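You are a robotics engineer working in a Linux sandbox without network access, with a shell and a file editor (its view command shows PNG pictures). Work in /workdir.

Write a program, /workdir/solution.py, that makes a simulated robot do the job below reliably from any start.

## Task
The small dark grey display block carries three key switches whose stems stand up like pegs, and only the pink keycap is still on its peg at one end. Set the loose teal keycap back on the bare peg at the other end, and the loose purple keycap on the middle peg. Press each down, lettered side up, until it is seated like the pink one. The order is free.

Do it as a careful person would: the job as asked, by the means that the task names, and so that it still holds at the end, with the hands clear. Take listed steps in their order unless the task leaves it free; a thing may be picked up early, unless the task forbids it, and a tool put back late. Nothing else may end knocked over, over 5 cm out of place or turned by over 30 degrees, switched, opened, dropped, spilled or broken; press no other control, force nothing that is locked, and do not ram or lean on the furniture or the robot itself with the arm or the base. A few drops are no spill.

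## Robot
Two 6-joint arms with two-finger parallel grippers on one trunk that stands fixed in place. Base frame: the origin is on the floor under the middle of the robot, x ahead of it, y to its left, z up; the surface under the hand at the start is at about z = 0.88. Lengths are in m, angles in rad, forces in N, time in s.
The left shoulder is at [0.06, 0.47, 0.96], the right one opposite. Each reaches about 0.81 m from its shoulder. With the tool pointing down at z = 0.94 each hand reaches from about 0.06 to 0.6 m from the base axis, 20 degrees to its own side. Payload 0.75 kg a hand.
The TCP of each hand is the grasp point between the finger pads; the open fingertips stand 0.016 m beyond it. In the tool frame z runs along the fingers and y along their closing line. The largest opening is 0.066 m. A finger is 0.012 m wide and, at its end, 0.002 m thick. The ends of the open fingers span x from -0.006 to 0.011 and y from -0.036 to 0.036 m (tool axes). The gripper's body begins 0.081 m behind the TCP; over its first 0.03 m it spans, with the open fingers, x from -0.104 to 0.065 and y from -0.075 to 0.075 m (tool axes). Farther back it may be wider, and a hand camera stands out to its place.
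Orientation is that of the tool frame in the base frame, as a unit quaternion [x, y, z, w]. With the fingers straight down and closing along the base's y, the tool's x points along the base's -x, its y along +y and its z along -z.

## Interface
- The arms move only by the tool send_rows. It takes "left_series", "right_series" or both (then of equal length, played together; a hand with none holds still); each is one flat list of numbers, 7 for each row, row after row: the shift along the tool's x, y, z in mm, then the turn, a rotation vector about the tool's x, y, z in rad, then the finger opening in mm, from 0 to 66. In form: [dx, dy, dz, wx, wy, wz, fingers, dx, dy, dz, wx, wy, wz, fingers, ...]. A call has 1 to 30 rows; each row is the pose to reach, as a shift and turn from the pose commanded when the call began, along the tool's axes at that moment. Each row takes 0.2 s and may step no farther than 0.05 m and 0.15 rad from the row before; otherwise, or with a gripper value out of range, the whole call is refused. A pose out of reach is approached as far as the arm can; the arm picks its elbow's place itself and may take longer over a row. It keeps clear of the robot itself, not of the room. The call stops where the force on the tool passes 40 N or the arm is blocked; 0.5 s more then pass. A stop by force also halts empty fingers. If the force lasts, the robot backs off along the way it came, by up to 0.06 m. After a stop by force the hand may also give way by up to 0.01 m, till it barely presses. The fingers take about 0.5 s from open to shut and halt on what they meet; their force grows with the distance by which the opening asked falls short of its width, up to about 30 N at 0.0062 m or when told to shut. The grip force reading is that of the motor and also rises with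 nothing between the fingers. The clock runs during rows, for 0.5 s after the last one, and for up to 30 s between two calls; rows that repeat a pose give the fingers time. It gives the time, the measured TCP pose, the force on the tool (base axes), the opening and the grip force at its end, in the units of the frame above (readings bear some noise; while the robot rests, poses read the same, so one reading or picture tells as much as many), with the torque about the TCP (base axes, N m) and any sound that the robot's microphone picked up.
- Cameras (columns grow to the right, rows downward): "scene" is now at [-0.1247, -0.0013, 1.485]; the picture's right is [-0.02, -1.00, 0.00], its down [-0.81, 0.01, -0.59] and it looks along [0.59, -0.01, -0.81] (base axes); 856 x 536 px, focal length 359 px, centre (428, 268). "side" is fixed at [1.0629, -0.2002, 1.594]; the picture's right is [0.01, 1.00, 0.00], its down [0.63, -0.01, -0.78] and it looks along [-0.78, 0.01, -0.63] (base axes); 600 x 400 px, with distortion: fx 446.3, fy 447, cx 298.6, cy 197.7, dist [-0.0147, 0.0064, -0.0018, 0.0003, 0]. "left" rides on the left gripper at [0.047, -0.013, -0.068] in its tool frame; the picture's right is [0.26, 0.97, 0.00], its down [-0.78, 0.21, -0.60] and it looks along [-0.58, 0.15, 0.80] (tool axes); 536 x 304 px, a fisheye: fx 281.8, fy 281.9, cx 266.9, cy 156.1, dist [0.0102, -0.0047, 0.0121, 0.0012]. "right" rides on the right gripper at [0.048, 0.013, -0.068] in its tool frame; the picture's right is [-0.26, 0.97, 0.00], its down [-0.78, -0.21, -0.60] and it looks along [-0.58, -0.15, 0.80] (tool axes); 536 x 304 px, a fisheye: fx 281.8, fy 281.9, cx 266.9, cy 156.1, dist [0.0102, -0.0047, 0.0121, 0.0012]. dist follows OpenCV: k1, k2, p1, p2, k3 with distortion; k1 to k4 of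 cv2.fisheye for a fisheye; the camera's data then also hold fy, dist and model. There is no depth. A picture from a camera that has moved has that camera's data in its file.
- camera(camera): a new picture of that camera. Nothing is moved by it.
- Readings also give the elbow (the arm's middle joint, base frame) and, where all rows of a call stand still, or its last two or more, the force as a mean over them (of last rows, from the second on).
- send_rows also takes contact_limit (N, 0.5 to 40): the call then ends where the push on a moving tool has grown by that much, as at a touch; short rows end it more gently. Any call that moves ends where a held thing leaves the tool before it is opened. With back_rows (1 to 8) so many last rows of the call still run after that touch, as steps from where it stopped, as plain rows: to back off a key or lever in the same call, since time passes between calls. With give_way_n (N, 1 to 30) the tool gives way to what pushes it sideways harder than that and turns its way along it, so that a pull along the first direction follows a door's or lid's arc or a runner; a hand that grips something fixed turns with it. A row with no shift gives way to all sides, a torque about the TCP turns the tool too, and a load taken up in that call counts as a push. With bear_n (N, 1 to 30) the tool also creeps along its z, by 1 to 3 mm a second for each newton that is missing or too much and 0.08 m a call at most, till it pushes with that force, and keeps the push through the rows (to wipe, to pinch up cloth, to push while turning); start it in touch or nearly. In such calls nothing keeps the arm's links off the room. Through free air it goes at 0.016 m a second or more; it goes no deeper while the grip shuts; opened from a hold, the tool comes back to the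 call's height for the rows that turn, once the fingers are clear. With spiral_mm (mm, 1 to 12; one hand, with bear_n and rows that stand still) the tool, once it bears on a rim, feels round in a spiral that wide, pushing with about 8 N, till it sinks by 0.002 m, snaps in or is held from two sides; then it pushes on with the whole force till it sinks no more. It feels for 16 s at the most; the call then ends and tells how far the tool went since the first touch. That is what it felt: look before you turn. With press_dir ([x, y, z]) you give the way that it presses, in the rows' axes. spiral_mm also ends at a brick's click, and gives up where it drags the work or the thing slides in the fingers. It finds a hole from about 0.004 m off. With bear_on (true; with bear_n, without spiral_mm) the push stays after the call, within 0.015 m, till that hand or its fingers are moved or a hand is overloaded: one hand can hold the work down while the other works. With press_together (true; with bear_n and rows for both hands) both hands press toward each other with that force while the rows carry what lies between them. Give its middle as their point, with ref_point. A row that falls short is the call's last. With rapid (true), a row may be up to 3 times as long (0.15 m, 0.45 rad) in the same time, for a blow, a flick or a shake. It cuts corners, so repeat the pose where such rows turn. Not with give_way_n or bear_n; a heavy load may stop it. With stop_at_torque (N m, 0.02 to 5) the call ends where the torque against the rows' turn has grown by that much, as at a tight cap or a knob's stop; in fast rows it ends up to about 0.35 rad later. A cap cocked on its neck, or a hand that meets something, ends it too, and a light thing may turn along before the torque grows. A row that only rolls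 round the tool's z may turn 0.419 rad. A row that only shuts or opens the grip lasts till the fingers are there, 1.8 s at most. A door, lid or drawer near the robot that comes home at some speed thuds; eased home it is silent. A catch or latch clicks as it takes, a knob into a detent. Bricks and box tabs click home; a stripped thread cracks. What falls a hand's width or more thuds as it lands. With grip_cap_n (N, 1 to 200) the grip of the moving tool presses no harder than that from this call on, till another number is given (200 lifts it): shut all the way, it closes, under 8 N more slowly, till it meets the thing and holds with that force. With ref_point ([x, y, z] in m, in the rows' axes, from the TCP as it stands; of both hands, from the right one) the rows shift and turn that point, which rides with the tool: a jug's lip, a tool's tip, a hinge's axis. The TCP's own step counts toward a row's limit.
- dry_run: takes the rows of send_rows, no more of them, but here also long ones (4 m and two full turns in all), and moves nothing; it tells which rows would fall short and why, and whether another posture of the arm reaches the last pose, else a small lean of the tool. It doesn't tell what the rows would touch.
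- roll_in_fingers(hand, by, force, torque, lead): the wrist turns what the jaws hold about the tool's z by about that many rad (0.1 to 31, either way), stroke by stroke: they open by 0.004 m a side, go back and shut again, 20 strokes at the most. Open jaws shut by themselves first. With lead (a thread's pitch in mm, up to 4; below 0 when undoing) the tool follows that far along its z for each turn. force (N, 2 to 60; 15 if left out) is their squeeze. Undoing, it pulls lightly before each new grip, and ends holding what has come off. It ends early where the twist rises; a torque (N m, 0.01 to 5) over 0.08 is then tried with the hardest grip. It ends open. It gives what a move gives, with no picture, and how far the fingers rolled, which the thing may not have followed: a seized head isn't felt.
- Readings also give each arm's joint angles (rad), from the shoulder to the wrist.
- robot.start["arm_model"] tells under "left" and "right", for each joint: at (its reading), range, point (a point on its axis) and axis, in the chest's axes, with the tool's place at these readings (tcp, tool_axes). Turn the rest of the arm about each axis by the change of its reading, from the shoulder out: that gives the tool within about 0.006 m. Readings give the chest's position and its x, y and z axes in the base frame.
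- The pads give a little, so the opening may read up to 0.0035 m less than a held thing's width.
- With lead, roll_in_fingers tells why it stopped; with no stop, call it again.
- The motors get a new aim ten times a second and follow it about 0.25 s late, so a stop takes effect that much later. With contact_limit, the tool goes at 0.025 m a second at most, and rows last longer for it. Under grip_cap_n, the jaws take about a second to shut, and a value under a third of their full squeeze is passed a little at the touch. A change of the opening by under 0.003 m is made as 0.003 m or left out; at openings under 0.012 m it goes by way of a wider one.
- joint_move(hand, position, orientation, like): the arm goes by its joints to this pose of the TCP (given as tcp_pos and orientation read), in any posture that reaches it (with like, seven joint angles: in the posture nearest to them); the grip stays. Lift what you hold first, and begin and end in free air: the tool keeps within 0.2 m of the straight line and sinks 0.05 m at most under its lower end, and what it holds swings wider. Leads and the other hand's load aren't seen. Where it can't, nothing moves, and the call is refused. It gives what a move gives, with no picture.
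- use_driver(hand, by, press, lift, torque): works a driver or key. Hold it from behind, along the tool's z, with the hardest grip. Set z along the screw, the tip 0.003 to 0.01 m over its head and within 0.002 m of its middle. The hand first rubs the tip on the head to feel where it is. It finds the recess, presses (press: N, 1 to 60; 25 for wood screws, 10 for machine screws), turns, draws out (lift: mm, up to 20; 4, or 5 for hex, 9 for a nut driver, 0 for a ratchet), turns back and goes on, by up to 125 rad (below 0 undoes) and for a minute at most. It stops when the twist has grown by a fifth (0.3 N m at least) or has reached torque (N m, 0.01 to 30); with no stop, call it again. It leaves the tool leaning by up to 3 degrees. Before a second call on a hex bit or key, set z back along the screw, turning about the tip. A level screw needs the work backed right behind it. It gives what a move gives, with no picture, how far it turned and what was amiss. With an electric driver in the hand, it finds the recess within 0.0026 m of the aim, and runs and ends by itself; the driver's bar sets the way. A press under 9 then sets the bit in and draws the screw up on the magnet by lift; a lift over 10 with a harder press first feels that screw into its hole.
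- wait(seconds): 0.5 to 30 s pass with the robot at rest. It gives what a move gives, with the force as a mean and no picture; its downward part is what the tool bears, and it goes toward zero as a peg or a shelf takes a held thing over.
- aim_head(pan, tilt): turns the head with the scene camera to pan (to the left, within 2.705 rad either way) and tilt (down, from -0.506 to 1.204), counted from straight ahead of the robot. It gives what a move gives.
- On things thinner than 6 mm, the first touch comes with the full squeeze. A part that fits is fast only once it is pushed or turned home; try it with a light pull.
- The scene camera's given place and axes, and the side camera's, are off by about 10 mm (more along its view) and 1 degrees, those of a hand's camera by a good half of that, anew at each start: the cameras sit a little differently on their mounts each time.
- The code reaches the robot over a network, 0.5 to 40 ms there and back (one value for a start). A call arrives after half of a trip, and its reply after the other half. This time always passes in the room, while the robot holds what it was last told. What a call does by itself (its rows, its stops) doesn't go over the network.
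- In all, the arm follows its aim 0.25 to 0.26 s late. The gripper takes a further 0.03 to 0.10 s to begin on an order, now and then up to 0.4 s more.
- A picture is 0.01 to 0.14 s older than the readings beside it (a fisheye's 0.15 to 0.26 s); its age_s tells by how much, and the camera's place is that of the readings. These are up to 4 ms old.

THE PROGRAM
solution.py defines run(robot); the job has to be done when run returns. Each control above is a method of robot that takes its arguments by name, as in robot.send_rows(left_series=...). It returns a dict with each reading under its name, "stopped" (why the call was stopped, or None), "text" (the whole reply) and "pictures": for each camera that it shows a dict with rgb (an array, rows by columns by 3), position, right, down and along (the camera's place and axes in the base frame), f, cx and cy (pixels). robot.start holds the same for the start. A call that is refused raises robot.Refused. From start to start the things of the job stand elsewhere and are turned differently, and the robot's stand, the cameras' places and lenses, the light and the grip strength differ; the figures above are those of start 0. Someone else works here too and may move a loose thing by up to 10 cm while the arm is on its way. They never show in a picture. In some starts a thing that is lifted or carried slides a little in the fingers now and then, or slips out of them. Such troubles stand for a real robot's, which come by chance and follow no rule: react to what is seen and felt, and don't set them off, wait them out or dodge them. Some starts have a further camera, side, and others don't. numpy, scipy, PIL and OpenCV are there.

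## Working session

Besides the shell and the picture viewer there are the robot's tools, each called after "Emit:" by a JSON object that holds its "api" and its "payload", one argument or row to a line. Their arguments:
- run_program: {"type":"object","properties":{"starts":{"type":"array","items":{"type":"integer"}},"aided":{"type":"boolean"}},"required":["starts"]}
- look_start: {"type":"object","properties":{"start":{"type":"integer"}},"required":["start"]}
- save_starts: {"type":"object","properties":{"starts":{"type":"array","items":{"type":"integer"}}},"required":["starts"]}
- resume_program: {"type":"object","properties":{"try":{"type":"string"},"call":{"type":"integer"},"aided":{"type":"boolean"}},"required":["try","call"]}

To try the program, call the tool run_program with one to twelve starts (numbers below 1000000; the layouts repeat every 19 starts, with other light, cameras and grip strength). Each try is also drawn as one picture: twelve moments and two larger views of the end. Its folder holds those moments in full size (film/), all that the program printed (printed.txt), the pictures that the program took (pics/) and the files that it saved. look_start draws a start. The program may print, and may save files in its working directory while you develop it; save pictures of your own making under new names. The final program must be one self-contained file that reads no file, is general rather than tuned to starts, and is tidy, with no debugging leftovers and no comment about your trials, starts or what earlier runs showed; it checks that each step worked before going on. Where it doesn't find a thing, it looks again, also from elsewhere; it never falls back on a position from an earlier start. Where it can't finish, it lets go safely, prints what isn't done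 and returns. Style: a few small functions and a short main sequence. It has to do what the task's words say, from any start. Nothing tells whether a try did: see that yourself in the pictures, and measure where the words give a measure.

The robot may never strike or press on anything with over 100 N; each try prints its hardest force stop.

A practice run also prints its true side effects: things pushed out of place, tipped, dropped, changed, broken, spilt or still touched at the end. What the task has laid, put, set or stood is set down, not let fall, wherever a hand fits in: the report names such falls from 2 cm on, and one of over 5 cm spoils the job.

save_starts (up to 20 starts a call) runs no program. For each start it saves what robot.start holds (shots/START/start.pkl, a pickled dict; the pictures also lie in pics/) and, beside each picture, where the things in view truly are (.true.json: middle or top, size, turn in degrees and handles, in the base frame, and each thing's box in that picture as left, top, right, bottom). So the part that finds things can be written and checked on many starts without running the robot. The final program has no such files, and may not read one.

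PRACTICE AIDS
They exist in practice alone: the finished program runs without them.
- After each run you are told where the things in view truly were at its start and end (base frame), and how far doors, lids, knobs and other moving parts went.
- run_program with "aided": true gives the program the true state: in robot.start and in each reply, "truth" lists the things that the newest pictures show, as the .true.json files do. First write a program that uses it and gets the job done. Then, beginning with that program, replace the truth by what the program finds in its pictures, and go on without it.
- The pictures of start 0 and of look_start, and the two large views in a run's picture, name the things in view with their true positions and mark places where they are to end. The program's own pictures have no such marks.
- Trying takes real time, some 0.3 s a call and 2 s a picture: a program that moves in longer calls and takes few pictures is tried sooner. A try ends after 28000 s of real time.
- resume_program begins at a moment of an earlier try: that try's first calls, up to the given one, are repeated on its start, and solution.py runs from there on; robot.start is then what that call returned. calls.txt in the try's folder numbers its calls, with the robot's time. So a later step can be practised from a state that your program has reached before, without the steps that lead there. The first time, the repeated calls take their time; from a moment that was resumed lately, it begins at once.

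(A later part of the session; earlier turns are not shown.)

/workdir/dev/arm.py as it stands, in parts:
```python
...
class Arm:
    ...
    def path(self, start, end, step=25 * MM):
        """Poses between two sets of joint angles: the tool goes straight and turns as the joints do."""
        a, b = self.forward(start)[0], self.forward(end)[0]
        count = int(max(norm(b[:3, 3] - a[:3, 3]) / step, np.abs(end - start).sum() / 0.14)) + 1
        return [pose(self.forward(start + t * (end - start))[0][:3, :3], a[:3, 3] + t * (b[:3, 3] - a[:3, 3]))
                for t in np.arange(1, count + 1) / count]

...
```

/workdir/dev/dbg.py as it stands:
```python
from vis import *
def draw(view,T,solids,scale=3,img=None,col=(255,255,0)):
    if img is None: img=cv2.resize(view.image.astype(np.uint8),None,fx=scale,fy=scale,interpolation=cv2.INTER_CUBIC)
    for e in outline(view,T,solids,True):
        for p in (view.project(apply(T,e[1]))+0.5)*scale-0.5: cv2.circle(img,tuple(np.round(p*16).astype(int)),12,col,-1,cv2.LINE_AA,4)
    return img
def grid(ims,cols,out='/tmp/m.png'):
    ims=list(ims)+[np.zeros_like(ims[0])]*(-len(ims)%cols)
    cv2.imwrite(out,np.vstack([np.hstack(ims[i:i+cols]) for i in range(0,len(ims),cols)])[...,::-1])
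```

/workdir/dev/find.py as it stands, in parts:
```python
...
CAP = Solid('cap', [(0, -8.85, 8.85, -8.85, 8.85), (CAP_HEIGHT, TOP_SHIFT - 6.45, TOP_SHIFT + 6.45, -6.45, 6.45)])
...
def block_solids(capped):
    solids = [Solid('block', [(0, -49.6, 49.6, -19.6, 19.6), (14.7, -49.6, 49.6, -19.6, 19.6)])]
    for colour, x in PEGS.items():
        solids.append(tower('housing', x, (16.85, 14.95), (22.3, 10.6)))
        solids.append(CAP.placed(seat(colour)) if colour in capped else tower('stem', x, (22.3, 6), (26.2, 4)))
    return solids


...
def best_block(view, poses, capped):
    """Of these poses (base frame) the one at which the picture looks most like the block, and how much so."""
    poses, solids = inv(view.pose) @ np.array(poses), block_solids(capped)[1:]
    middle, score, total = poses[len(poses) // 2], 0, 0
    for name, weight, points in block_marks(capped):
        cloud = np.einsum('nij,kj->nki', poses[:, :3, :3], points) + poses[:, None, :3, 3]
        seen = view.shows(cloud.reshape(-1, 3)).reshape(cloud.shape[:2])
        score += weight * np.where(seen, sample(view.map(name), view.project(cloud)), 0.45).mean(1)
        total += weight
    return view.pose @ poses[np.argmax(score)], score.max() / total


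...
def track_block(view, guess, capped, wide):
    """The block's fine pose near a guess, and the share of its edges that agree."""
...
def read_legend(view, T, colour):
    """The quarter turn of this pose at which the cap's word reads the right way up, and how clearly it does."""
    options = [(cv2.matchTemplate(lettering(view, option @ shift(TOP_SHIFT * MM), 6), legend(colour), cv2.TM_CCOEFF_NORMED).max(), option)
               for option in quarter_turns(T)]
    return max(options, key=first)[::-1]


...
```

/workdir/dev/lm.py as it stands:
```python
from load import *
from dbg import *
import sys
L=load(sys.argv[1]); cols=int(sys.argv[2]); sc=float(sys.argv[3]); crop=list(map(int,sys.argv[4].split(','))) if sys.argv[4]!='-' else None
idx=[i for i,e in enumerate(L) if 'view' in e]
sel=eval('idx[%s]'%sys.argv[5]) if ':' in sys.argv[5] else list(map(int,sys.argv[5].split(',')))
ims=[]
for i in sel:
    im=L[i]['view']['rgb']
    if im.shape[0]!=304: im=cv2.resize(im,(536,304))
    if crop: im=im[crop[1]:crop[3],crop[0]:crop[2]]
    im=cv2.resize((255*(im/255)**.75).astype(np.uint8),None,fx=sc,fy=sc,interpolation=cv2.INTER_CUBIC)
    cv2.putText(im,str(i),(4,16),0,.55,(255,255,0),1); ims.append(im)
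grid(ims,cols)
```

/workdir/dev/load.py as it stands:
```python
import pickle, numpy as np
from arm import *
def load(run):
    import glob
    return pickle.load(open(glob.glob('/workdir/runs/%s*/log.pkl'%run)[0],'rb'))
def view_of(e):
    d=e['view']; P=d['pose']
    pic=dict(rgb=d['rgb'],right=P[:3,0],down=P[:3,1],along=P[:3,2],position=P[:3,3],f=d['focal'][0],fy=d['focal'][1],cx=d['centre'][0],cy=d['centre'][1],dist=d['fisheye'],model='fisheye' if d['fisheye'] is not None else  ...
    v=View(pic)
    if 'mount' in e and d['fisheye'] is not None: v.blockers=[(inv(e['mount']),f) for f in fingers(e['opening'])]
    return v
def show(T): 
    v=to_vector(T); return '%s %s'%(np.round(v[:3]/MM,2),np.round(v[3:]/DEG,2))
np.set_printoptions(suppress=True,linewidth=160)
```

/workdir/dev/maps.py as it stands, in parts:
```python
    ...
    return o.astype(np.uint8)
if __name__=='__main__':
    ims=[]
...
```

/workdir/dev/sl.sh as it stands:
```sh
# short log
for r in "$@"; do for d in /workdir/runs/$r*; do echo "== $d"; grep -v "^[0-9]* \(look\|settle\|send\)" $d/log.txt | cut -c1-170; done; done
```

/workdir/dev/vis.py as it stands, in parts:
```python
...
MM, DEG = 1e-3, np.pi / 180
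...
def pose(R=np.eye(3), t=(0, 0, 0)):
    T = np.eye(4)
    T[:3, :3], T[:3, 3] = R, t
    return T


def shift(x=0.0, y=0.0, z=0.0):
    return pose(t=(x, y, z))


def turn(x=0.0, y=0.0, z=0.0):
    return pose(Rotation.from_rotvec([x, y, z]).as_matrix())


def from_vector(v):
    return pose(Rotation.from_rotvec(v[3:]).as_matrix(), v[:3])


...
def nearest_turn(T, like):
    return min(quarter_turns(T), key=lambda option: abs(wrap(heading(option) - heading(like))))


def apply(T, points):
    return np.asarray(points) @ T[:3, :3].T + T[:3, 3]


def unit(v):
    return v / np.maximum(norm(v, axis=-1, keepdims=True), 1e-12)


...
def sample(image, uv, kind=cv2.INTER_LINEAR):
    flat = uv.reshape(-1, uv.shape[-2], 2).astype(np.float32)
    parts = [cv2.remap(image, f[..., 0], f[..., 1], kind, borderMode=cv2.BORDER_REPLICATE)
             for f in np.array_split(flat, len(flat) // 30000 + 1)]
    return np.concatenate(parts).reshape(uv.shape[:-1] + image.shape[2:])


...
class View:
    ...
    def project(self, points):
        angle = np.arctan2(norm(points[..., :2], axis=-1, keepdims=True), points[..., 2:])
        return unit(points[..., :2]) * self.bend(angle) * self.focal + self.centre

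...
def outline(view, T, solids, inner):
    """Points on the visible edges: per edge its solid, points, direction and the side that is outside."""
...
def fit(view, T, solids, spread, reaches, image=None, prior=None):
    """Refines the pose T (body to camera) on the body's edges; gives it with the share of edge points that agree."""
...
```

Emit:
{"api": "run_program", "payload": {
  "starts": [1,5,6]
}}

```text
start 1: the program ran to its end; ended at 169 s after 113 calls; force stops 0; side effects: cap holder/cap2 is still touched; picture: runs/018_start1/film.png
truly, at the start (base frame, m): keycap display block middle [0.319, 0.061, 0.893], turned -79.0 degrees; keycap middle [0.325, 0.03, 0.911], turned -79.0 degrees; keycap middle [0.38, -0.07, 0.884], turned -90.0 degrees; keycap middle [0.4, 0.15, 0.884], turned -90.0 degrees; divider strip middle [0.65, 0.193, 0.881], turned -91.0 degrees; red test key middle [0.55, -0.386, 0.915], slid to -0.0 (shut 0.0, open 0.004)
truly, at the end (base frame, m): keycap display block middle [0.319, 0.061, 0.893], turned -79.0 degrees; keycap middle [0.316, 0.056, 0.909], turned -79.0 degrees; keycap middle [0.325, 0.03, 0.911], turned -79.0 degrees; keycap middle [0.313, 0.093, 0.911], turned -78.0 degrees; aluminium offcut middle [0.502, 0.615, 0.881], turned -26.0 degrees; five-light frame plate middle [0.664, 0.39, 0.882], turned -91.0 degrees; number-pad switch plate middle [0.7, 0.044, 0.881], turned -89.0 degrees; divider strip middle [0.65, 0.193, 0.881], turned -91.0 degrees; short base plate middle [0.707, -0.136, 0.881], turned -91.0 degrees
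truly, parts that move: red test key slides from 0 (shut) to 4 (open) mm: -0 at the start, -0 to -0 on the way, -0 at the end; blue test key slides from 0 (shut) to 4 (open) mm: -0 at the start, -0 to -0 on the way, -0 at the end; yellow test key slides from 0 (shut) to 4 (open) mm: -0 at the start, -0 to -0 on the way, -0 at the end; green test key slides from 0 (shut) to 4 (open) mm: -0 at the start, -0 to -0 on the way, -0 at the end; key tester switch turns from 9 (shut) to -9 (open) degrees: 9 at the start, 9 to 9 on the way, 9 at the end
purple the block was not seen where it had been

start 5: the program ran to its end; ended at 121 s after 79 calls; force stops 0; side effects: cap holder/cap2 is still touched; picture: runs/018_start5/film.png
truly, at the start (base frame, m): keycap display block middle [0.295, 0.033, 0.893], turned -64.0 degrees; keycap middle [0.4, 0.1, 0.884], turned -90.0 degrees; keycap middle [0.309, 0.004, 0.911], turned -64.0 degrees; keycap middle [0.38, -0.12, 0.884], turned -90.0 degrees; divider strip middle [0.65, 0.143, 0.881], turned -91.0 degrees; five-light frame plate middle [0.664, 0.34, 0.882], turned -91.0 degrees; number-pad switch plate middle [0.7, -0.006, 0.881], turned -89.0 degrees
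truly, at the end (base frame, m): keycap display block middle [0.296, 0.034, 0.893], turned -65.0 degrees; keycap middle [0.293, 0.032, 0.923], turned -66.0 degrees; keycap middle [0.309, 0.005, 0.911], turned -65.0 degrees; keycap middle [0.282, 0.063, 0.911], turned -65.0 degrees; aluminium offcut middle [0.502, 0.565, 0.881], turned -26.0 degrees; five-light frame plate middle [0.664, 0.34, 0.882], turned -91.0 degrees; number-pad switch plate middle [0.7, -0.006, 0.881], turned -89.0 degrees; divider strip middle [0.65, 0.143, 0.881], turned -91.0 degrees; finished parts tray middle [0.57, 0.65, 0.89], turned -87.0 degrees
truly, parts that move: red test key slides from 0 (shut) to 4 (open) mm: -0 at the start, -0 to -0 on the way, -0 at the end; yellow test key slides from 0 (shut) to 4 (open) mm: -0 at the start, -0 to -0 on the way, -0 at the end; green test key slides from 0 (shut) to 4 (open) mm: -0 at the start, -0 to -0 on the way, -0 at the end; blue test key slides from 0 (shut) to 4 (open) mm: -0 at the start, -0 to -0 on the way, -0 at the end; key tester switch turns from 9 (shut) to -9 (open) degrees: 9 at the start, 9 to 9 on the way, 9 at the end
purple the block was not seen where it had been

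start 6: the program ran to its end; ended at 112 s after 72 calls; force stops 0; side effects: cap holder/cap2 is still touched; picture: runs/018_start6/film.png
truly, at the start (base frame, m): keycap display block middle [0.274, 0.002, 0.893], turned -33.0 degrees; keycap middle [0.301, -0.016, 0.911], turned -33.0 degrees; keycap middle [0.4, 0.15, 0.884], turned -90.0 degrees; keycap middle [0.38, -0.07, 0.884], turned -90.0 degrees; divider strip middle [0.65, 0.193, 0.881], turned -91.0 degrees; five-light frame plate middle [0.664, 0.39, 0.882], turned -91.0 degrees; number-pad switch plate middle [0.7, 0.044, 0.881], turned -89.0 degrees; red test key middle [0.55, -0.386, 0.915], slid to -0.0 (shut 0.0, open 0.004); aluminium offcut middle [0.502, 0.615, 0.881], turned -26.0 degrees; yellow test key middle [0.55, -0.41, 0.915], slid to -0.0 (shut 0.0, open 0.004)
truly, at the end (base frame, m): keycap display block middle [0.274, 0.001, 0.893], turned -33.0 degrees; keycap middle [0.276, 0.006, 0.931], turned -36.0 degrees; keycap middle [0.248, 0.019, 0.911], turned -34.0 degrees; keycap middle [0.301, -0.016, 0.911], turned -33.0 degrees; aluminium offcut middle [0.502, 0.615, 0.881], turned -26.0 degrees; five-light frame plate middle [0.664, 0.39, 0.882], turned -91.0 degrees; divider strip middle [0.65, 0.193, 0.881], turned -91.0 degrees; number-pad switch plate middle [0.7, 0.044, 0.881], turned -89.0 degrees
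truly, parts that move: red test key slides from 0 (shut) to 4 (open) mm: -0 at the start, -0 to -0 on the way, -0 at the end; yellow test key slides from 0 (shut) to 4 (open) mm: -0 at the start, -0 to -0 on the way, -0 at the end; green test key slides from 0 (shut) to 4 (open) mm: -0 at the start, -0 to -0 on the way, -0 at the end; blue test key slides from 0 (shut) to 4 (open) mm: -0 at the start, -0 to -0 on the way, -0 at the end; key tester switch turns from 9 (shut) to -9 (open) degrees: 9 at the start, 9 to 9 on the way, 9 at the end
purple the block was not seen where it had been
```

```bash
cd /workdir/dev && sh sl.sh 018 | grep "==\|pressed\|plan\|trouble"
```

```text
== /workdir/runs/018_start1
10 plan {side: left, cost: 0.39, lean: 0.0, yaws: [1.18, 12.0], to: [300.17, 102.33, 906.9]}
66 pressed {m0: [-2.8, -0.3, 7.7], m1: [-3.6, 1.2, -2.0, 1.1, 1.8, -1.6], m2: [-3.9, 1.3, -3.1, 1.0, 2.5, -1.5], h: (None, None), op: 15.5}
87 pressed {m0: [-2.9, -0.2, 7.0], m1: [-3.3, 0.9, -1.9, 1.0, 0.2, -0.4], m2: [-3.8, 1.0, -4.0, 0.9, 1.0, -0.4], h: (None, None), op: 15.5}
110 pressed {m0: [-1.8, 1.1, 7.5], m1: [-2.5, 2.0, -1.1, 1.0, 0.2, -0.3], m2: [-3.0, 2.2, -3.7, 0.8, 1.1, -0.5], h: (None, None), op: 15.5}
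129 pressed {m0: [-1.0, 0.5, 7.1], m1: [-1.9, 0.3, 0.4, 0.8, -0.2, 0.6], m2: [0.5, 0.3, -1.4, -0.1, 0.1, -0.2], h: (None, snap), op: 15.7}
141 plan {side: right, cost: 3.56, lean: 16.0, yaws: [90.68, 102.0], to: [306.62, 71.26, 906.9]}
214 trouble {what: the block was not seen where it had been}
== /workdir/runs/018_start5
10 plan {side: left, cost: 0.55, lean: 0.0, yaws: [-0.72, 24.0], to: [284.6, 69.52, 906.9]}
57 pressed {m0: [3.6, -0.2, 8.8], m1: [3.2, 1.0, -1.5, 1.2, 2.2, -0.2], m2: [3.3, 1.3, -2.2, 1.3, 1.8, 0.2], h: (None, None), op: 15.0}
80 pressed {m0: [2.0, -0.6, 6.7], m1: [0.4, 0.3, 0.2, 0.8, 1.9, -0.5], m2: [0.3, 0.2, -1.0, 0.8, 1.5, -0.0], h: (None, snap), op: 15.0}
92 plan {side: right, cost: 0.83, lean: 4.0, yaws: [-2.37, 24.0], to: [297.92, 41.16, 906.9]}
141 trouble {what: the block was not seen where it had been}
== /workdir/runs/018_start6
10 plan {side: left, cost: 0.89, lean: 0.0, yaws: [-90.65, -33.0], to: [248.55, 26.91, 906.9]}
80 pressed {m0: [3.0, -0.2, 8.4], m1: [3.7, -0.2, -1.0, 0.4, -0.1, -1.2], m2: [2.8, 0.0, -3.5, -1.6, 1.6, -0.9], h: (None, snap), op: 15.6}
92 plan {side: right, cost: 0.15, lean: 0.0, yaws: [2.31, 57.0], to: [275.62, 9.33, 906.9]}
125 trouble {what: the block was not seen where it had been}
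```

```bash
cd /workdir/dev && sh sl.sh 018_start6 018_start5 | grep -v "cap\|miss {\|calib\|survey" | cut -c1-140; cat > sv.py <<'E'
from load import *
from dbg import *
import sys
# sv.py run:idx ... draws sight fits
ims=[]
for a in sys.argv[1:]:
    run,i=a.split(':'); i=int(i); L=load(run); e=L[i]
    j=max(k for k in range(i) if 'view' in L[k]); v=view_of(L[j])
    im=cv2.resize((255*(v.image/255)**.7).astype(np.uint8),None,fx=3,fy=3,interpolation=cv2.INTER_CUBIC)
    h=[k for k in range(j,i+1) if L[k]['tag']=='held']
    if h:
        T=inv(L[h[0]]['mount'])@L[h[0]]['held']; draw(v,T,[CAP],3,im,(0,255,0)); v.blockers.append((T,CAP))
    if 'block' in e: draw(v,inv(v.pose)@e['block'],block_solids(set(e['capped'])),3,im)
    im=np.ascontiguousarray(im[:3*220,3*110:3*430]); cv2.putText(im,a,(4,16),0,.55,(255,255,0),1); ims.append(im)
grid(ims,2)
E
```

```text
== /workdir/runs/018_start6
10 plan {side: left, cost: 0.89, lean: 0.0, yaws: [-90.65, -33.0], to: [248.55, 26.91, 906.9]}
50 held {like: 0.94, op: 15.6, d: [0.13, 0.02, -0.0, -2.07, -0.5, -0.02]}
54 held {like: 0.94, op: 15.6, d: [-0.29, 0.06, 0.04, -1.63, 2.26, -0.79]}
55 sight {agree: 0.89, miss: [-3.37, 15.61, 17.77, 2.09, 4.73, 0.44], b: [269.11, -5.75, 879.52]}
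61 held {like: 0.93, op: 15.6, d: [-0.24, -0.0, 0.02, -2.13, 2.1, 0.68]}
62 sight {agree: 0.82, miss: [-0.07, 1.24, 8.97, -0.34, 0.35, 1.82], b: [268.67, -5.9, 879.65]}
70 held {like: 0.93, op: 15.6, d: [-0.06, -0.01, -0.0, -2.12, 0.8, 0.62]}
71 sight {agree: 0.83, miss: [2.96, -0.19, 8.36, 0.16, -1.85, -0.52], b: [268.65, -5.83, 879.66]}
74 held {like: 0.92, op: 15.4, d: [-0.11, 0.03, -0.31, -2.27, 2.06, -0.03]}
75 sight {agree: 0.79, miss: [3.71, -0.22, -0.95, 0.42, -0.13, -1.21], b: [268.37, -5.31, 879.3]}
78 held {like: 0.94, op: 15.6, d: [-0.07, 0.03, 0.03, -4.56, 3.69, 0.28]}
79 sight {agree: 0.82, miss: [2.75, 0.04, -3.52, -1.63, 1.61, -0.88], b: [268.47, -5.33, 879.42]}
80 pressed {m0: [3.0, -0.2, 8.4], m1: [3.7, -0.2, -1.0, 0.4, -0.1, -1.2], m2: [2.8, 0.0, -3.5, -1.6, 1.6, -0.9], h: (None, snap), op: 15.6}
92 plan {side: right, cost: 0.15, lean: 0.0, yaws: [2.31, 57.0], to: [275.62, 9.33, 906.9]}
119 held {like: 0.97, op: 14.6, d: [0.97, -0.06, 0.04, 1.88, 1.6, 0.28]}
123 held {like: 0.96, op: 14.6, d: [0.61, -0.05, 0.07, 1.86, 4.33, 0.04]}
124 sight {agree: 0.38, miss: [8.16, -5.0, 23.41, 13.24, 12.11, 0.31], b: [282.32, 3.69, 874.37]}
125 trouble {what: the block was not seen where it had been}
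== /workdir/runs/018_start5
10 plan {side: left, cost: 0.55, lean: 0.0, yaws: [-0.72, 24.0], to: [284.6, 69.52, 906.9]}
33 held {like: 0.97, op: 15.0, d: [0.01, 0.08, 0.04, -4.43, 0.75, -0.62]}
37 held {like: 0.96, op: 15.0, d: [-0.2, 0.08, 0.04, -4.37, 2.06, -0.77]}
38 sight {agree: 0.93, miss: [5.98, 7.03, 15.4, -0.07, 4.72, -0.54], b: [297.97, 33.14, 878.96]}
42 held {like: 0.96, op: 15.0, d: [0.08, 0.04, 0.02, -4.59, 0.19, 0.39]}
43 sight {agree: 0.9, miss: [0.87, -0.27, 10.08, -0.09, -1.93, 1.02], b: [298.12, 32.26, 880.33]}
47 held {like: 0.96, op: 15.0, d: [0.03, 0.04, 0.03, -4.61, 0.55, 0.45]}
48 sight {agree: 0.89, miss: [3.6, -0.18, 8.83, -0.01, 0.29, 0.37], b: [297.75, 32.42, 879.76]}
51 held {like: 0.96, op: 15.0, d: [-0.21, 0.05, 0.04, -4.45, 2.13, -0.17]}
52 sight {agree: 0.86, miss: [3.22, 1.0, -1.53, 1.21, 2.24, -0.17], b: [297.48, 32.15, 879.74]}
55 held {like: 0.96, op: 15.0, d: [-0.12, 0.06, 0.04, -4.47, 1.84, 0.18]}
56 sight {agree: 0.86, miss: [3.27, 1.26, -2.17, 1.34, 1.78, 0.18], b: [297.55, 32.1, 879.55]}
57 pressed {m0: [3.6, -0.2, 8.8], m1: [3.2, 1.0, -1.5, 1.2, 2.2, -0.2], m2: [3.3, 1.3, -2.2, 1.3, 1.8, 0.2], h: (None, None), op: 15.0}
61 held {like: 0.96, op: 15.1, d: [-0.04, 0.03, 0.2, -4.46, 1.22, 0.87]}
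62 sight {agree: 0.86, miss: [3.5, 2.16, 4.34, 1.92, 1.19, 0.88], b: [297.7, 32.21, 879.67]}
70 held {like: 0.96, op: 15.0, d: [0.04, 0.05, 0.03, -4.51, 1.1, 0.33]}
71 sight {agree: 0.91, miss: [1.97, -0.55, 6.66, -0.18, -0.19, -0.64], b: [297.8, 32.14, 879.94]}
74 held {like: 0.95, op: 15.0, d: [-0.19, 0.08, 0.05, -4.37, 2.74, -0.37]}
75 sight {agree: 0.84, miss: [0.43, 0.25, 0.19, 0.81, 1.92, -0.46], b: [298.27, 32.43, 880.29]}
78 held {like: 0.96, op: 15.0, d: [-0.16, 0.06, 0.04, -4.5, 2.5, 0.06]}
79 sight {agree: 0.87, miss: [0.35, 0.2, -1.01, 0.77, 1.54, -0.03], b: [298.46, 32.59, 880.01]}
80 pressed {m0: [2.0, -0.6, 6.7], m1: [0.4, 0.3, 0.2, 0.8, 1.9, -0.5], m2: [0.3, 0.2, -1.0, 0.8, 1.5, -0.0], h: (None, snap), op: 15.0}
92 plan {side: right, cost: 0.83, lean: 4.0, yaws: [-2.37, 24.0], to: [297.92, 41.16, 906.9]}
119 held {like: 0.97, op: 15.1, d: [0.07, -0.03, 0.02, 0.07, 1.03, 0.82]}
123 held {like: 0.97, op: 15.1, d: [-0.03, -0.0, 0.02, 0.16, 1.54, -0.06]}
124 sight {agree: 0.87, miss: [4.41, -1.24, 16.14, -0.92, 2.69, 1.02], b: [293.88, 41.28, 880.22]}
130 held {like: 0.97, op: 15.1, d: [0.02, -0.01, 0.01, 0.15, 1.19, 0.42]}
131 sight {agree: 0.87, miss: [-0.38, -0.13, 9.92, -0.39, -0.42, 0.38], b: [293.56, 41.09, 880.85]}
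139 held {like: 0.97, op: 15.1, d: [0.04, -0.01, 0.01, 0.16, 0.92, 0.36]}
140 sight {agree: 0.36, miss: [2.25, -4.29, 8.21, 6.07, 14.01, 1.33], b: [296.72, 42.73, 884.13]}
141 trouble {what: the block was not seen where it had been}
```

```bash
cd /workdir/dev && python3 sv.py 018_start6:79 018_start6:124 018_start5:140 018_start1:213
```

```text
(no output)
```

View /tmp/m.png

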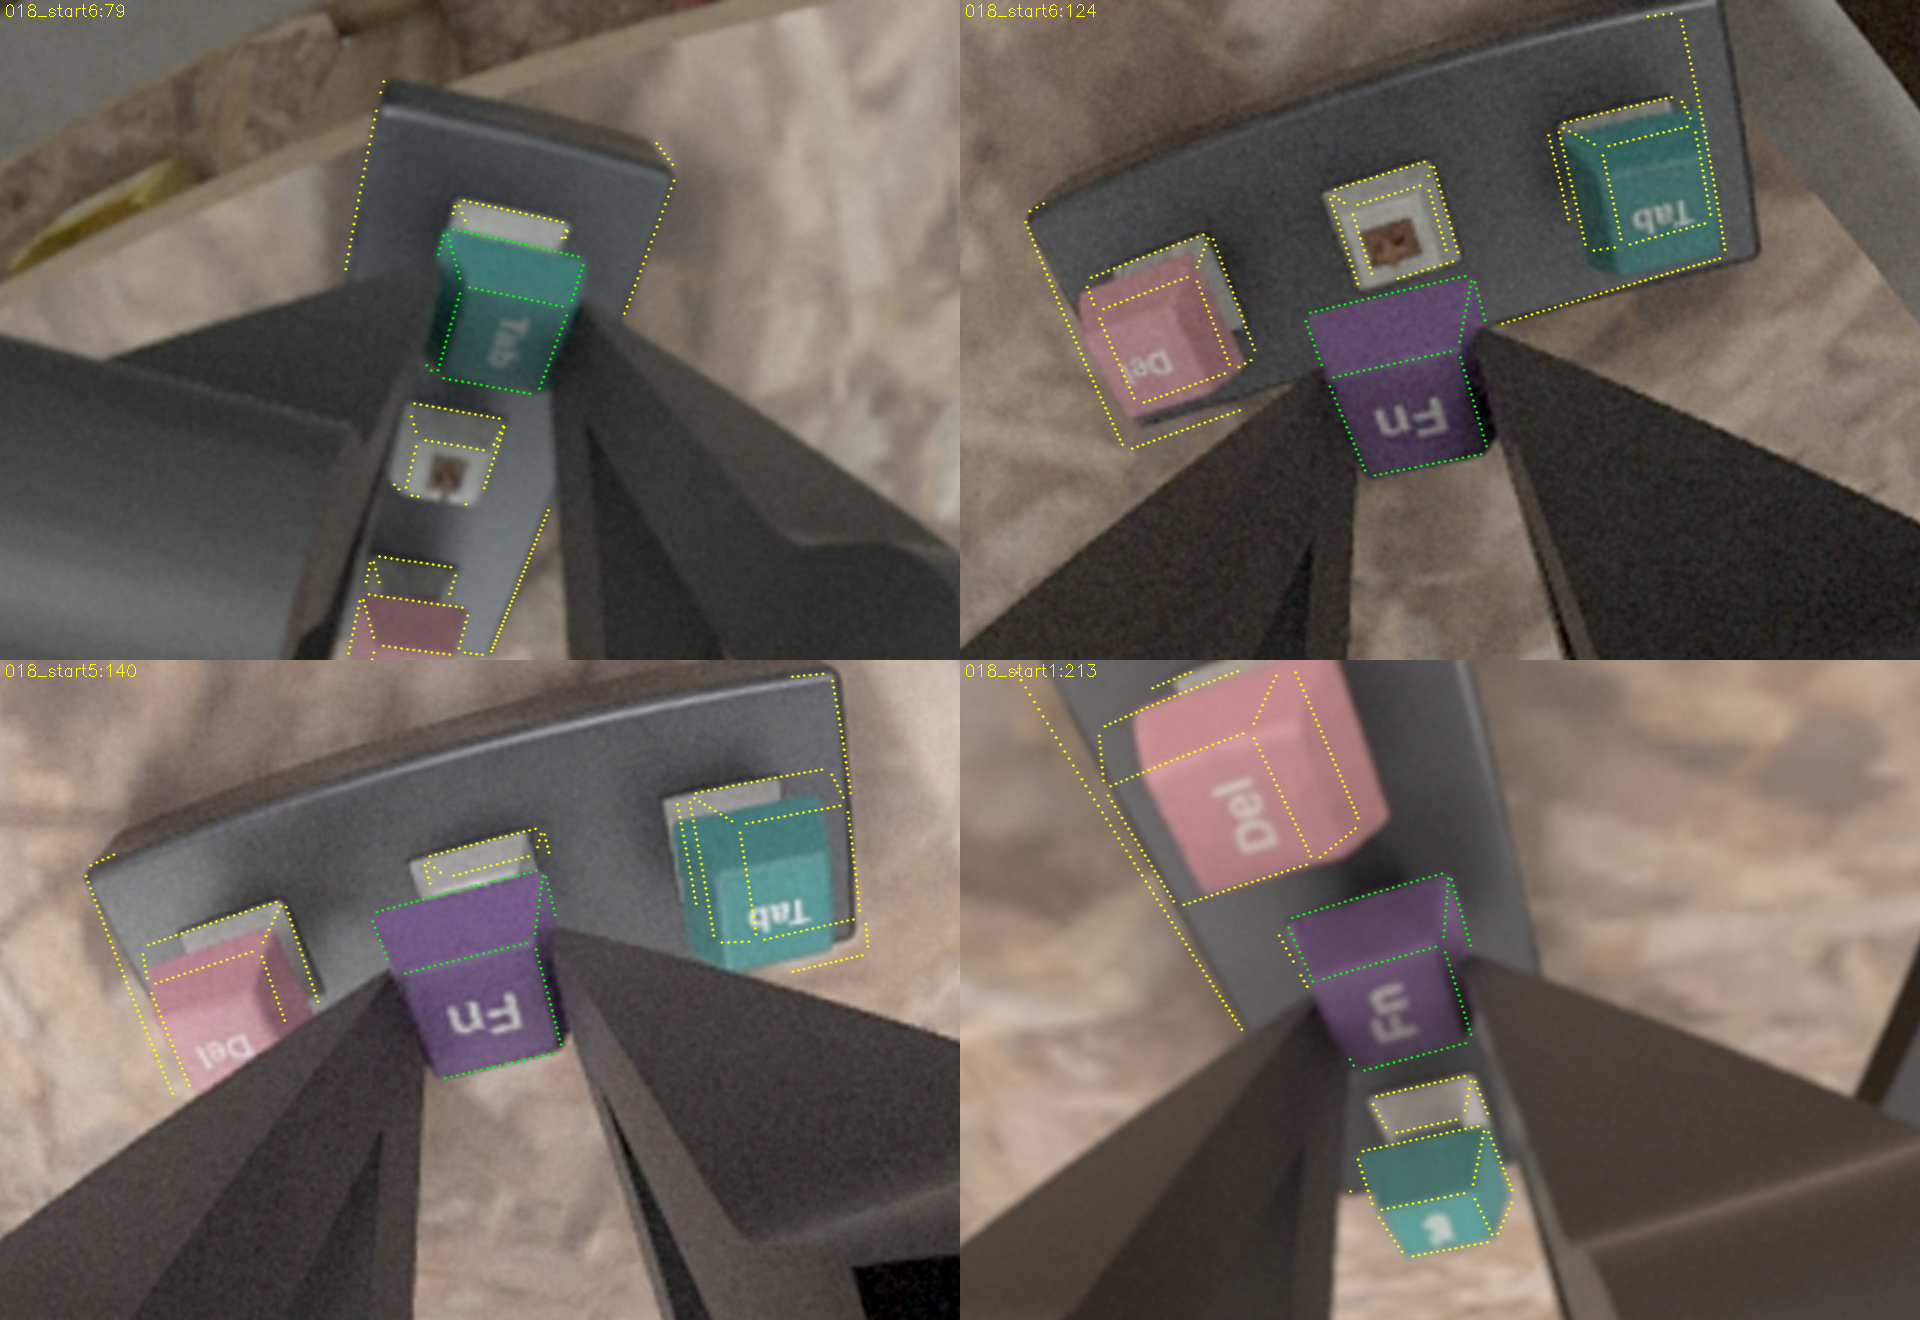

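```bash
cd /workdir/dev && sed -n 72,88p ../runs/018_start6/log.txt | cut -c1-170; grep -n "snap" ../runs/018_start[15]/log.txt | cut -c1-220; python3 lm.py 018_start6 4 3.5 200,40,330,190 69,73,77,84; python3 - <<'E'
from load import *
import plan
for run,ids in (('018_start6',(69,73,77)),('018_start5',(69,73,77)),('018_start1',(122,126))):
    L=load(run)
    for i in ids:
        v=view_of(L[i]); T=inv(L[i+1]['mount'])@L[i+1]['held']; 
        k=read_legend(v,T,'teal')[0]
        F,a=fit(v,k,[CAP],np.r_[[10*MM]*3,[2*DEG]*3],(2,1.5,1.5)); print(run,i,show(inv(T)@nearest_turn(inv(T)@F,np.eye(4))@np.eye(4)) if 0 else show(nearest_turn(inv(T)@F,np.eye(4))),round(a,2))
E
```

```text
71 sight {agree: 0.83, miss: [2.96, -0.19, 8.36, 0.16, -1.85, -0.52], b: [268.65, -5.83, 879.66]}
72 send l t65.4 p[246.8, 8.6, 924.3] lag[2.5, -1.0, 4.4] F[-2.6, 8.7, 3.2] op15.4 g13.2  
73 look 
74 held {like: 0.92, op: 15.4, d: [-0.11, 0.03, -0.31, -2.27, 2.06, -0.03]}
75 sight {agree: 0.79, miss: [3.71, -0.22, -0.95, 0.42, -0.13, -1.21], b: [268.37, -5.31, 879.3]}
76 send l t68.6 p[246.3, 9.5, 921.2] lag[4.1, -5.7, 24.0] F[4.9, -11.9, 24.5] op15.6 g13.5  {heard: snap}
77 look 
78 held {like: 0.94, op: 15.6, d: [-0.07, 0.03, 0.03, -4.56, 3.69, 0.28]}
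79 sight {agree: 0.82, miss: [2.75, 0.04, -3.52, -1.63, 1.61, -0.88], b: [268.47, -5.33, 879.42]}
80 pressed {m0: [3.0, -0.2, 8.4], m1: [3.7, -0.2, -1.0, 0.4, -0.1, -1.2], m2: [2.8, 0.0, -3.5, -1.6, 1.6, -0.9], h: (None, snap), op: 15.6}
81 send l t70.9 p[245.2, 10.2, 922.1] lag[0.3, 1.9, -4.4] F[-4.3, 12.7, -0.9] op15.8 g13.8  
82 send l t72.2 p[245.9, 8.6, 922.5] lag[1.0, 0.3, -4.0] F[2.7, -7.2, 2.0] op27.8 g0.1  
83 send l t73.2 p[245.5, 8.7, 953.4] lag[1.1, 1.3, -18.7] F[0.3, -0.4, -8.4] op27.8 g0.0  
84 look 
85 send l t74.7 p[245.1, 9.4, 980.2] lag[1.2, 1.1, -19.7] F[0.4, -0.3, -8.9] op27.8 g0.1  
86 send l t79.2 p[327.3, 359.7, 1062.2] lag[2.1, -0.8, -3.0] F[11.2, -6.0, 2.9] op27.8 g0.0  
87 send r t79.9 p[327.8, -361.4, 1060.3] lag[-2.1, -1.7, 0.4] F[-10.8, -5.5, -8.6] op66.0 g0.1  
../runs/018_start1/log.txt:126:125 send l t93.6 p[319.2, 90.9, 923.8] lag[5.1, -5.1, 22.6] F[-1.2, 2.0, 17.8] op15.7 g15.7  {heard: snap}
../runs/018_start1/log.txt:130:129 pressed {m0: [-1.0, 0.5, 7.1], m1: [-1.9, 0.3, 0.4, 0.8, -0.2, 0.6], m2: [0.5, 0.3, -1.4, -0.1, 0.1, -0.2], h: (None, snap), op: 15.7}
../runs/018_start5/log.txt:77:76 send l t65.0 p[288.9, 61.2, 925.4] lag[2.9, -6.0, 25.3] F[-3.1, 5.7, 18.9] op15.0 g15.8  {heard: snap}
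../runs/018_start5/log.txt:81:80 pressed {m0: [2.0, -0.6, 6.7], m1: [0.4, 0.3, 0.2, 0.8, 1.9, -0.5], m2: [0.3, 0.2, -1.0, 0.8, 1.5, -0.0], h: (None, snap), op: 15.0}
018_start6 69 [-0.4  -0.05  0.38] [ 0.53  4.45 -0.48] 0.8
018_start6 73 [-0.46 -0.25  0.98] [-0.17  3.78 -0.08] 0.82
018_start6 77 [-0.57 -0.34  1.05] [ 0.14  3.36 -0.26] 0.78
018_start5 69 [-0.42 -0.2   0.4 ] [ 0.13  4.32 -0.55] 0.87
018_start5 73 [-0.45 -0.35  0.57] [-0.5   3.4   0.05] 0.89
018_start5 77 [-0.63 -0.4   0.83] [-0.48  3.77 -0.35] 0.91
018_start1 122 [-0.5  -0.72  1.82] [-0.28 -3.33 -0.28] 0.85
018_start1 126 [-0.33 -0.31  1.18] [ 1.5  -2.8   0.24] 0.87
```

View /tmp/m.png

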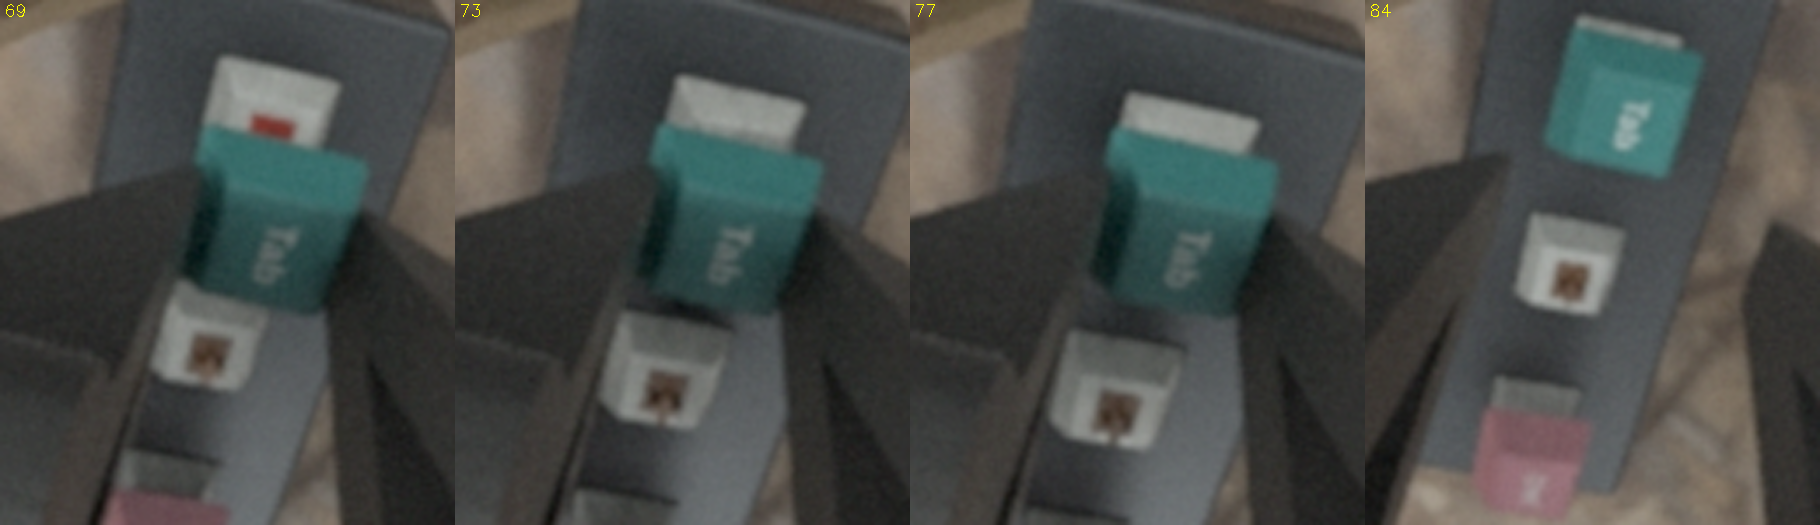

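```bash
cd /workdir/dev && cat > mkset.py <<'E'
from load import *
import sys,glob,os
rng=np.random.default_rng(0)
S=pickle.load(open('/workdir/dev/set.pkl','rb')) if os.path.exists('/workdir/dev/set.pkl') else {}
for run in sys.argv[1:]:
    L=load(run); good=None; n=0
    for i,e in enumerate(L):
        if e['tag']=='plan': n=0
        if e['tag']=='sight':
            n+=1
            if e['agree']>.7: good=e['block']
            if n>3 and e['agree']>.7 and n%4: continue
            v=view_of(L[i-2]); held=inv(L[i-1]['mount'])@L[i-1]['held']; v.blockers.append((held,CAP)); cp=set(e['capped'])
            best=(0,None)
            for k in range(60):
                g=good@from_vector(rng.normal(size=6)*np.r_[[1*MM*min(k,6)]*2,.6*MM*min(k,6),[DEG*min(k,1)]*3])
                T,a=fit(v,inv(v.pose)@g,block_solids(cp),np.r_[[10*MM]*3,[2*DEG]*3],(4,3,2,2,1.5))
                if a>best[0]: best=(a,T)
                if a>.78: break
            T,a=fit(v,best[1],block_solids(cp),np.r_[[10*MM]*3,[4*DEG]*3],(2,1.5,1.5))
            print(run,i,round(e['agree'],2),round(a,2),k,end=' | ')
            if a>.7: S[run,i]=dict(e=L[i-2],held=held,capped=cp,T=v.pose@T,a=a)
pickle.dump(S,open('/workdir/dev/set.pkl','wb')); print(len(S))
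E
python3 mkset.py 014_start0 014_start1 018_start1 018_start5 018_start6
```

```text
014_start0 69 0.86 0.92 0 | 014_start0 76 0.79 0.81 0 | 014_start0 87 0.83 0.84 0 | 014_start0 98 0.81 0.83 0 | 014_start0 138 0.8 0.81 0 | 014_start1 42 0.8 0.9 0 | 014_start1 47 0.82 0.89 0 | 014_start1 58 0.79 0.87 0 | 014_start1 67 0.8 0.89 0 | 018_start1 47 0.89 0.89 0 | 018_start1 52 0.89 0.89 0 | 018_start1 57 0.87 0.87 0 | 018_start1 61 0.82 0.82 0 | 018_start1 82 0.82 0.83 0 | 018_start1 105 0.83 0.82 0 | 018_start1 124 0.84 0.84 0 | 018_start1 191 0.88 0.92 0 | 018_start1 198 0.88 0.88 0 | 018_start1 205 0.86 0.87 0 | 018_start1 209 0.79 0.8 0 | 018_start1 213 0.44 0.81 0 | 018_start5 38 0.93 0.93 0 | 018_start5 43 0.9 0.9 0 | 018_start5 48 0.89 0.89 0 | 018_start5 52 0.86 0.85 0 | 018_start5 75 0.84 0.85 0 | 018_start5 124 0.87 0.86 0 | 018_start5 131 0.87 0.87 0 | 018_start5 140 0.36 0.84 0 | 018_start6 55 0.89 0.9 0 | 018_start6 62 0.82 0.83 0 | 018_start6 71 0.83 0.82 0 | 018_start6 75 0.79 0.79 0 | 018_start6 124 0.38 0.77 59 | 34
```

```bash
cd /workdir/dev && cat > t22.py <<'E'
from load import *
import sys,time,itertools
S=pickle.load(open('set.pkl','rb'))
SP=np.r_[[10*MM]*3,2*DEG,2*DEG,4*DEG]
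def coarse(view,guess,capped,steps):
    for step in steps:
        moves = np.arange(-3, 4) * step
        guess, _ = best_block(view, [guess @ shift(x * MM, y * MM, z * MM) @ turn(z=a * DEG) for x in moves for y in moves
                                     for z in moves[1::2] for a in moves[1::2]], capped)
    return guess
def edge_search(view,guess,solids,step,count):
    T=inv(view.pose)@guess
    E=outline(view,T,solids,True)
    P=np.vstack([e[1] for e in E])[::2]; D=np.vstack([np.tile(e[2],(len(e[1]),1)) for e in E])[::2]
    uv=view.project(apply(T,P)); n=unit(view.project(apply(T,P+.1*MM*D))-uv)[:,::-1]*[-1,1]
    im=cv2.GaussianBlur(np.log(view.image+10),(0,0),step)
    ray=unit(inv(T)[:3,3])
    m=np.arange(-count,count+1)*step*MM
    poses=np.array([T@shift(x,y,0)@shift(*(z*MM*ray))@turn(z=a*DEG) for x in m for y in m for z in (-6,-3,0,3,6) for a in (-4,-2,0,2,4)])
    uv=view.project(np.einsum('nij,kj->nki',poses[:,:3,:3],P)+poses[:,None,:3,3])
    s=norm(sample(im,uv+1.5*step*n)-sample(im,uv-1.5*step*n),axis=-1)
    score=np.minimum(s,.35).mean(1)
    return [poses[k] for k in np.argsort(-score)[:30]]
def A(view,g,cp,wide):
    return track_block(view,g,cp,wide)
def B(view,g,cp,wide):
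    so=block_solids(cp)
    if wide: g=coarse(view,g,cp,(5,2))
    best=(None,0); rng=np.random.default_rng(0)
    for k in range(25):
        T=inv(view.pose)@g@shift(*rng.normal(size=3)*min(k,3)*MM)
        r=fit(view,T,so,SP,(4,3,2,2,1.5))
        if r[1]>best[1]: best=r
        if r[1]>.72: break
    return view.pose@best[0],best[1]
def C(view,g,cp,wide):
    so=block_solids(cp); best=(None,0)
    if wide: g=coarse(view,g,cp,(5,2))
    for T in [inv(view.pose)@g]*(not wide)+edge_search(view,g,so,1.2,4)[::6]:
        r=fit(view,T,so,SP,(4,3,2,2,1.5))
        if r[1]>best[1]: best=r
        if r[1]>.72: break
    return view.pose@best[0],best[1]
def D(view,g,cp,wide):
    so=block_solids(cp); best=(None,0)
    for T in edge_search(view,g,so,1.6 if wide else 1,9 if wide else 3)[::6]:
        r=fit(view,T,so,SP,(4,3,2,2,1.5))
        if r[1]>best[1]: best=r
        if r[1]>.72: break
    return view.pose@best[0],best[1]
if __name__=='__main__':
  for name in sys.argv[1:]:
    f=globals()[name]
    for wide,sig in ((True,np.r_[6*MM,6*MM,3*MM,2*DEG,2*DEG,3*DEG]),(False,np.r_[[1.2*MM]*3,[.6*DEG]*3])):
        rng=np.random.default_rng(1); bad=[]; t=time.time(); err=[]
        for key,s in S.items():
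            v=view_of(s['e']); v.blockers.append((s['held'],CAP))
            for k in range(2):
                T,a=f(v,s['T']@from_vector(rng.normal(size=6)*sig),s['capped'],wide); d=norm((inv(s['T'])@T)[:3,3])/MM
                if d>1 or a<.65: bad.append('%s:%d a%.2f d%.0f'%(key[0][1:3]+key[0][9:],key[1],a,d))
                else: err.append(d)
        print(name,wide,len(bad),'of',2*len(S),'t%.2f'%((time.time()-t)/2/len(S)),'err %.2f'%np.mean(err),bad[:8])
E
export OMP_NUM_THREADS=1; (python3 t22.py A B > /tmp/a.txt &  python3 t22.py C D > /tmp/b.txt; wait); cat /tmp/a.txt /tmp/b.txt
```

```text
A True 28 of 68 t0.40 err 0.04 ['140:69 a0.54 d6', '140:69 a0.54 d6', '140:98 a0.43 d7', '141:58 a0.32 d8', '141:67 a0.37 d7', '181:57 a0.49 d4', '181:61 a0.37 d19', '181:61 a0.33 d18']
A False 2 of 68 t0.24 err 0.03 ['185:140 a0.49 d5', '185:140 a0.49 d5']
B True 9 of 68 t1.10 err 0.05 ['181:52 a0.51 d5', '181:61 a0.45 d1', '181:82 a0.37 d18', '181:124 a0.36 d11', '181:209 a0.30 d7', '185:131 a0.61 d4', '185:140 a0.46 d17', '185:140 a0.50 d12']
B False 0 of 68 t0.26 err 0.02 []
C True 9 of 68 t0.62 err 0.04 ['181:52 a0.45 d7', '181:82 a0.36 d18', '181:124 a0.32 d12', '181:213 a0.31 d9', '185:131 a0.56 d5', '185:140 a0.50 d12', '185:140 a0.59 d4', '186:62 a0.50 d7']
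C False 0 of 68 t0.31 err 0.02 []
D True 0 of 68 t0.88 err 0.04 []
D False 0 of 68 t0.34 err 0.02 []
```

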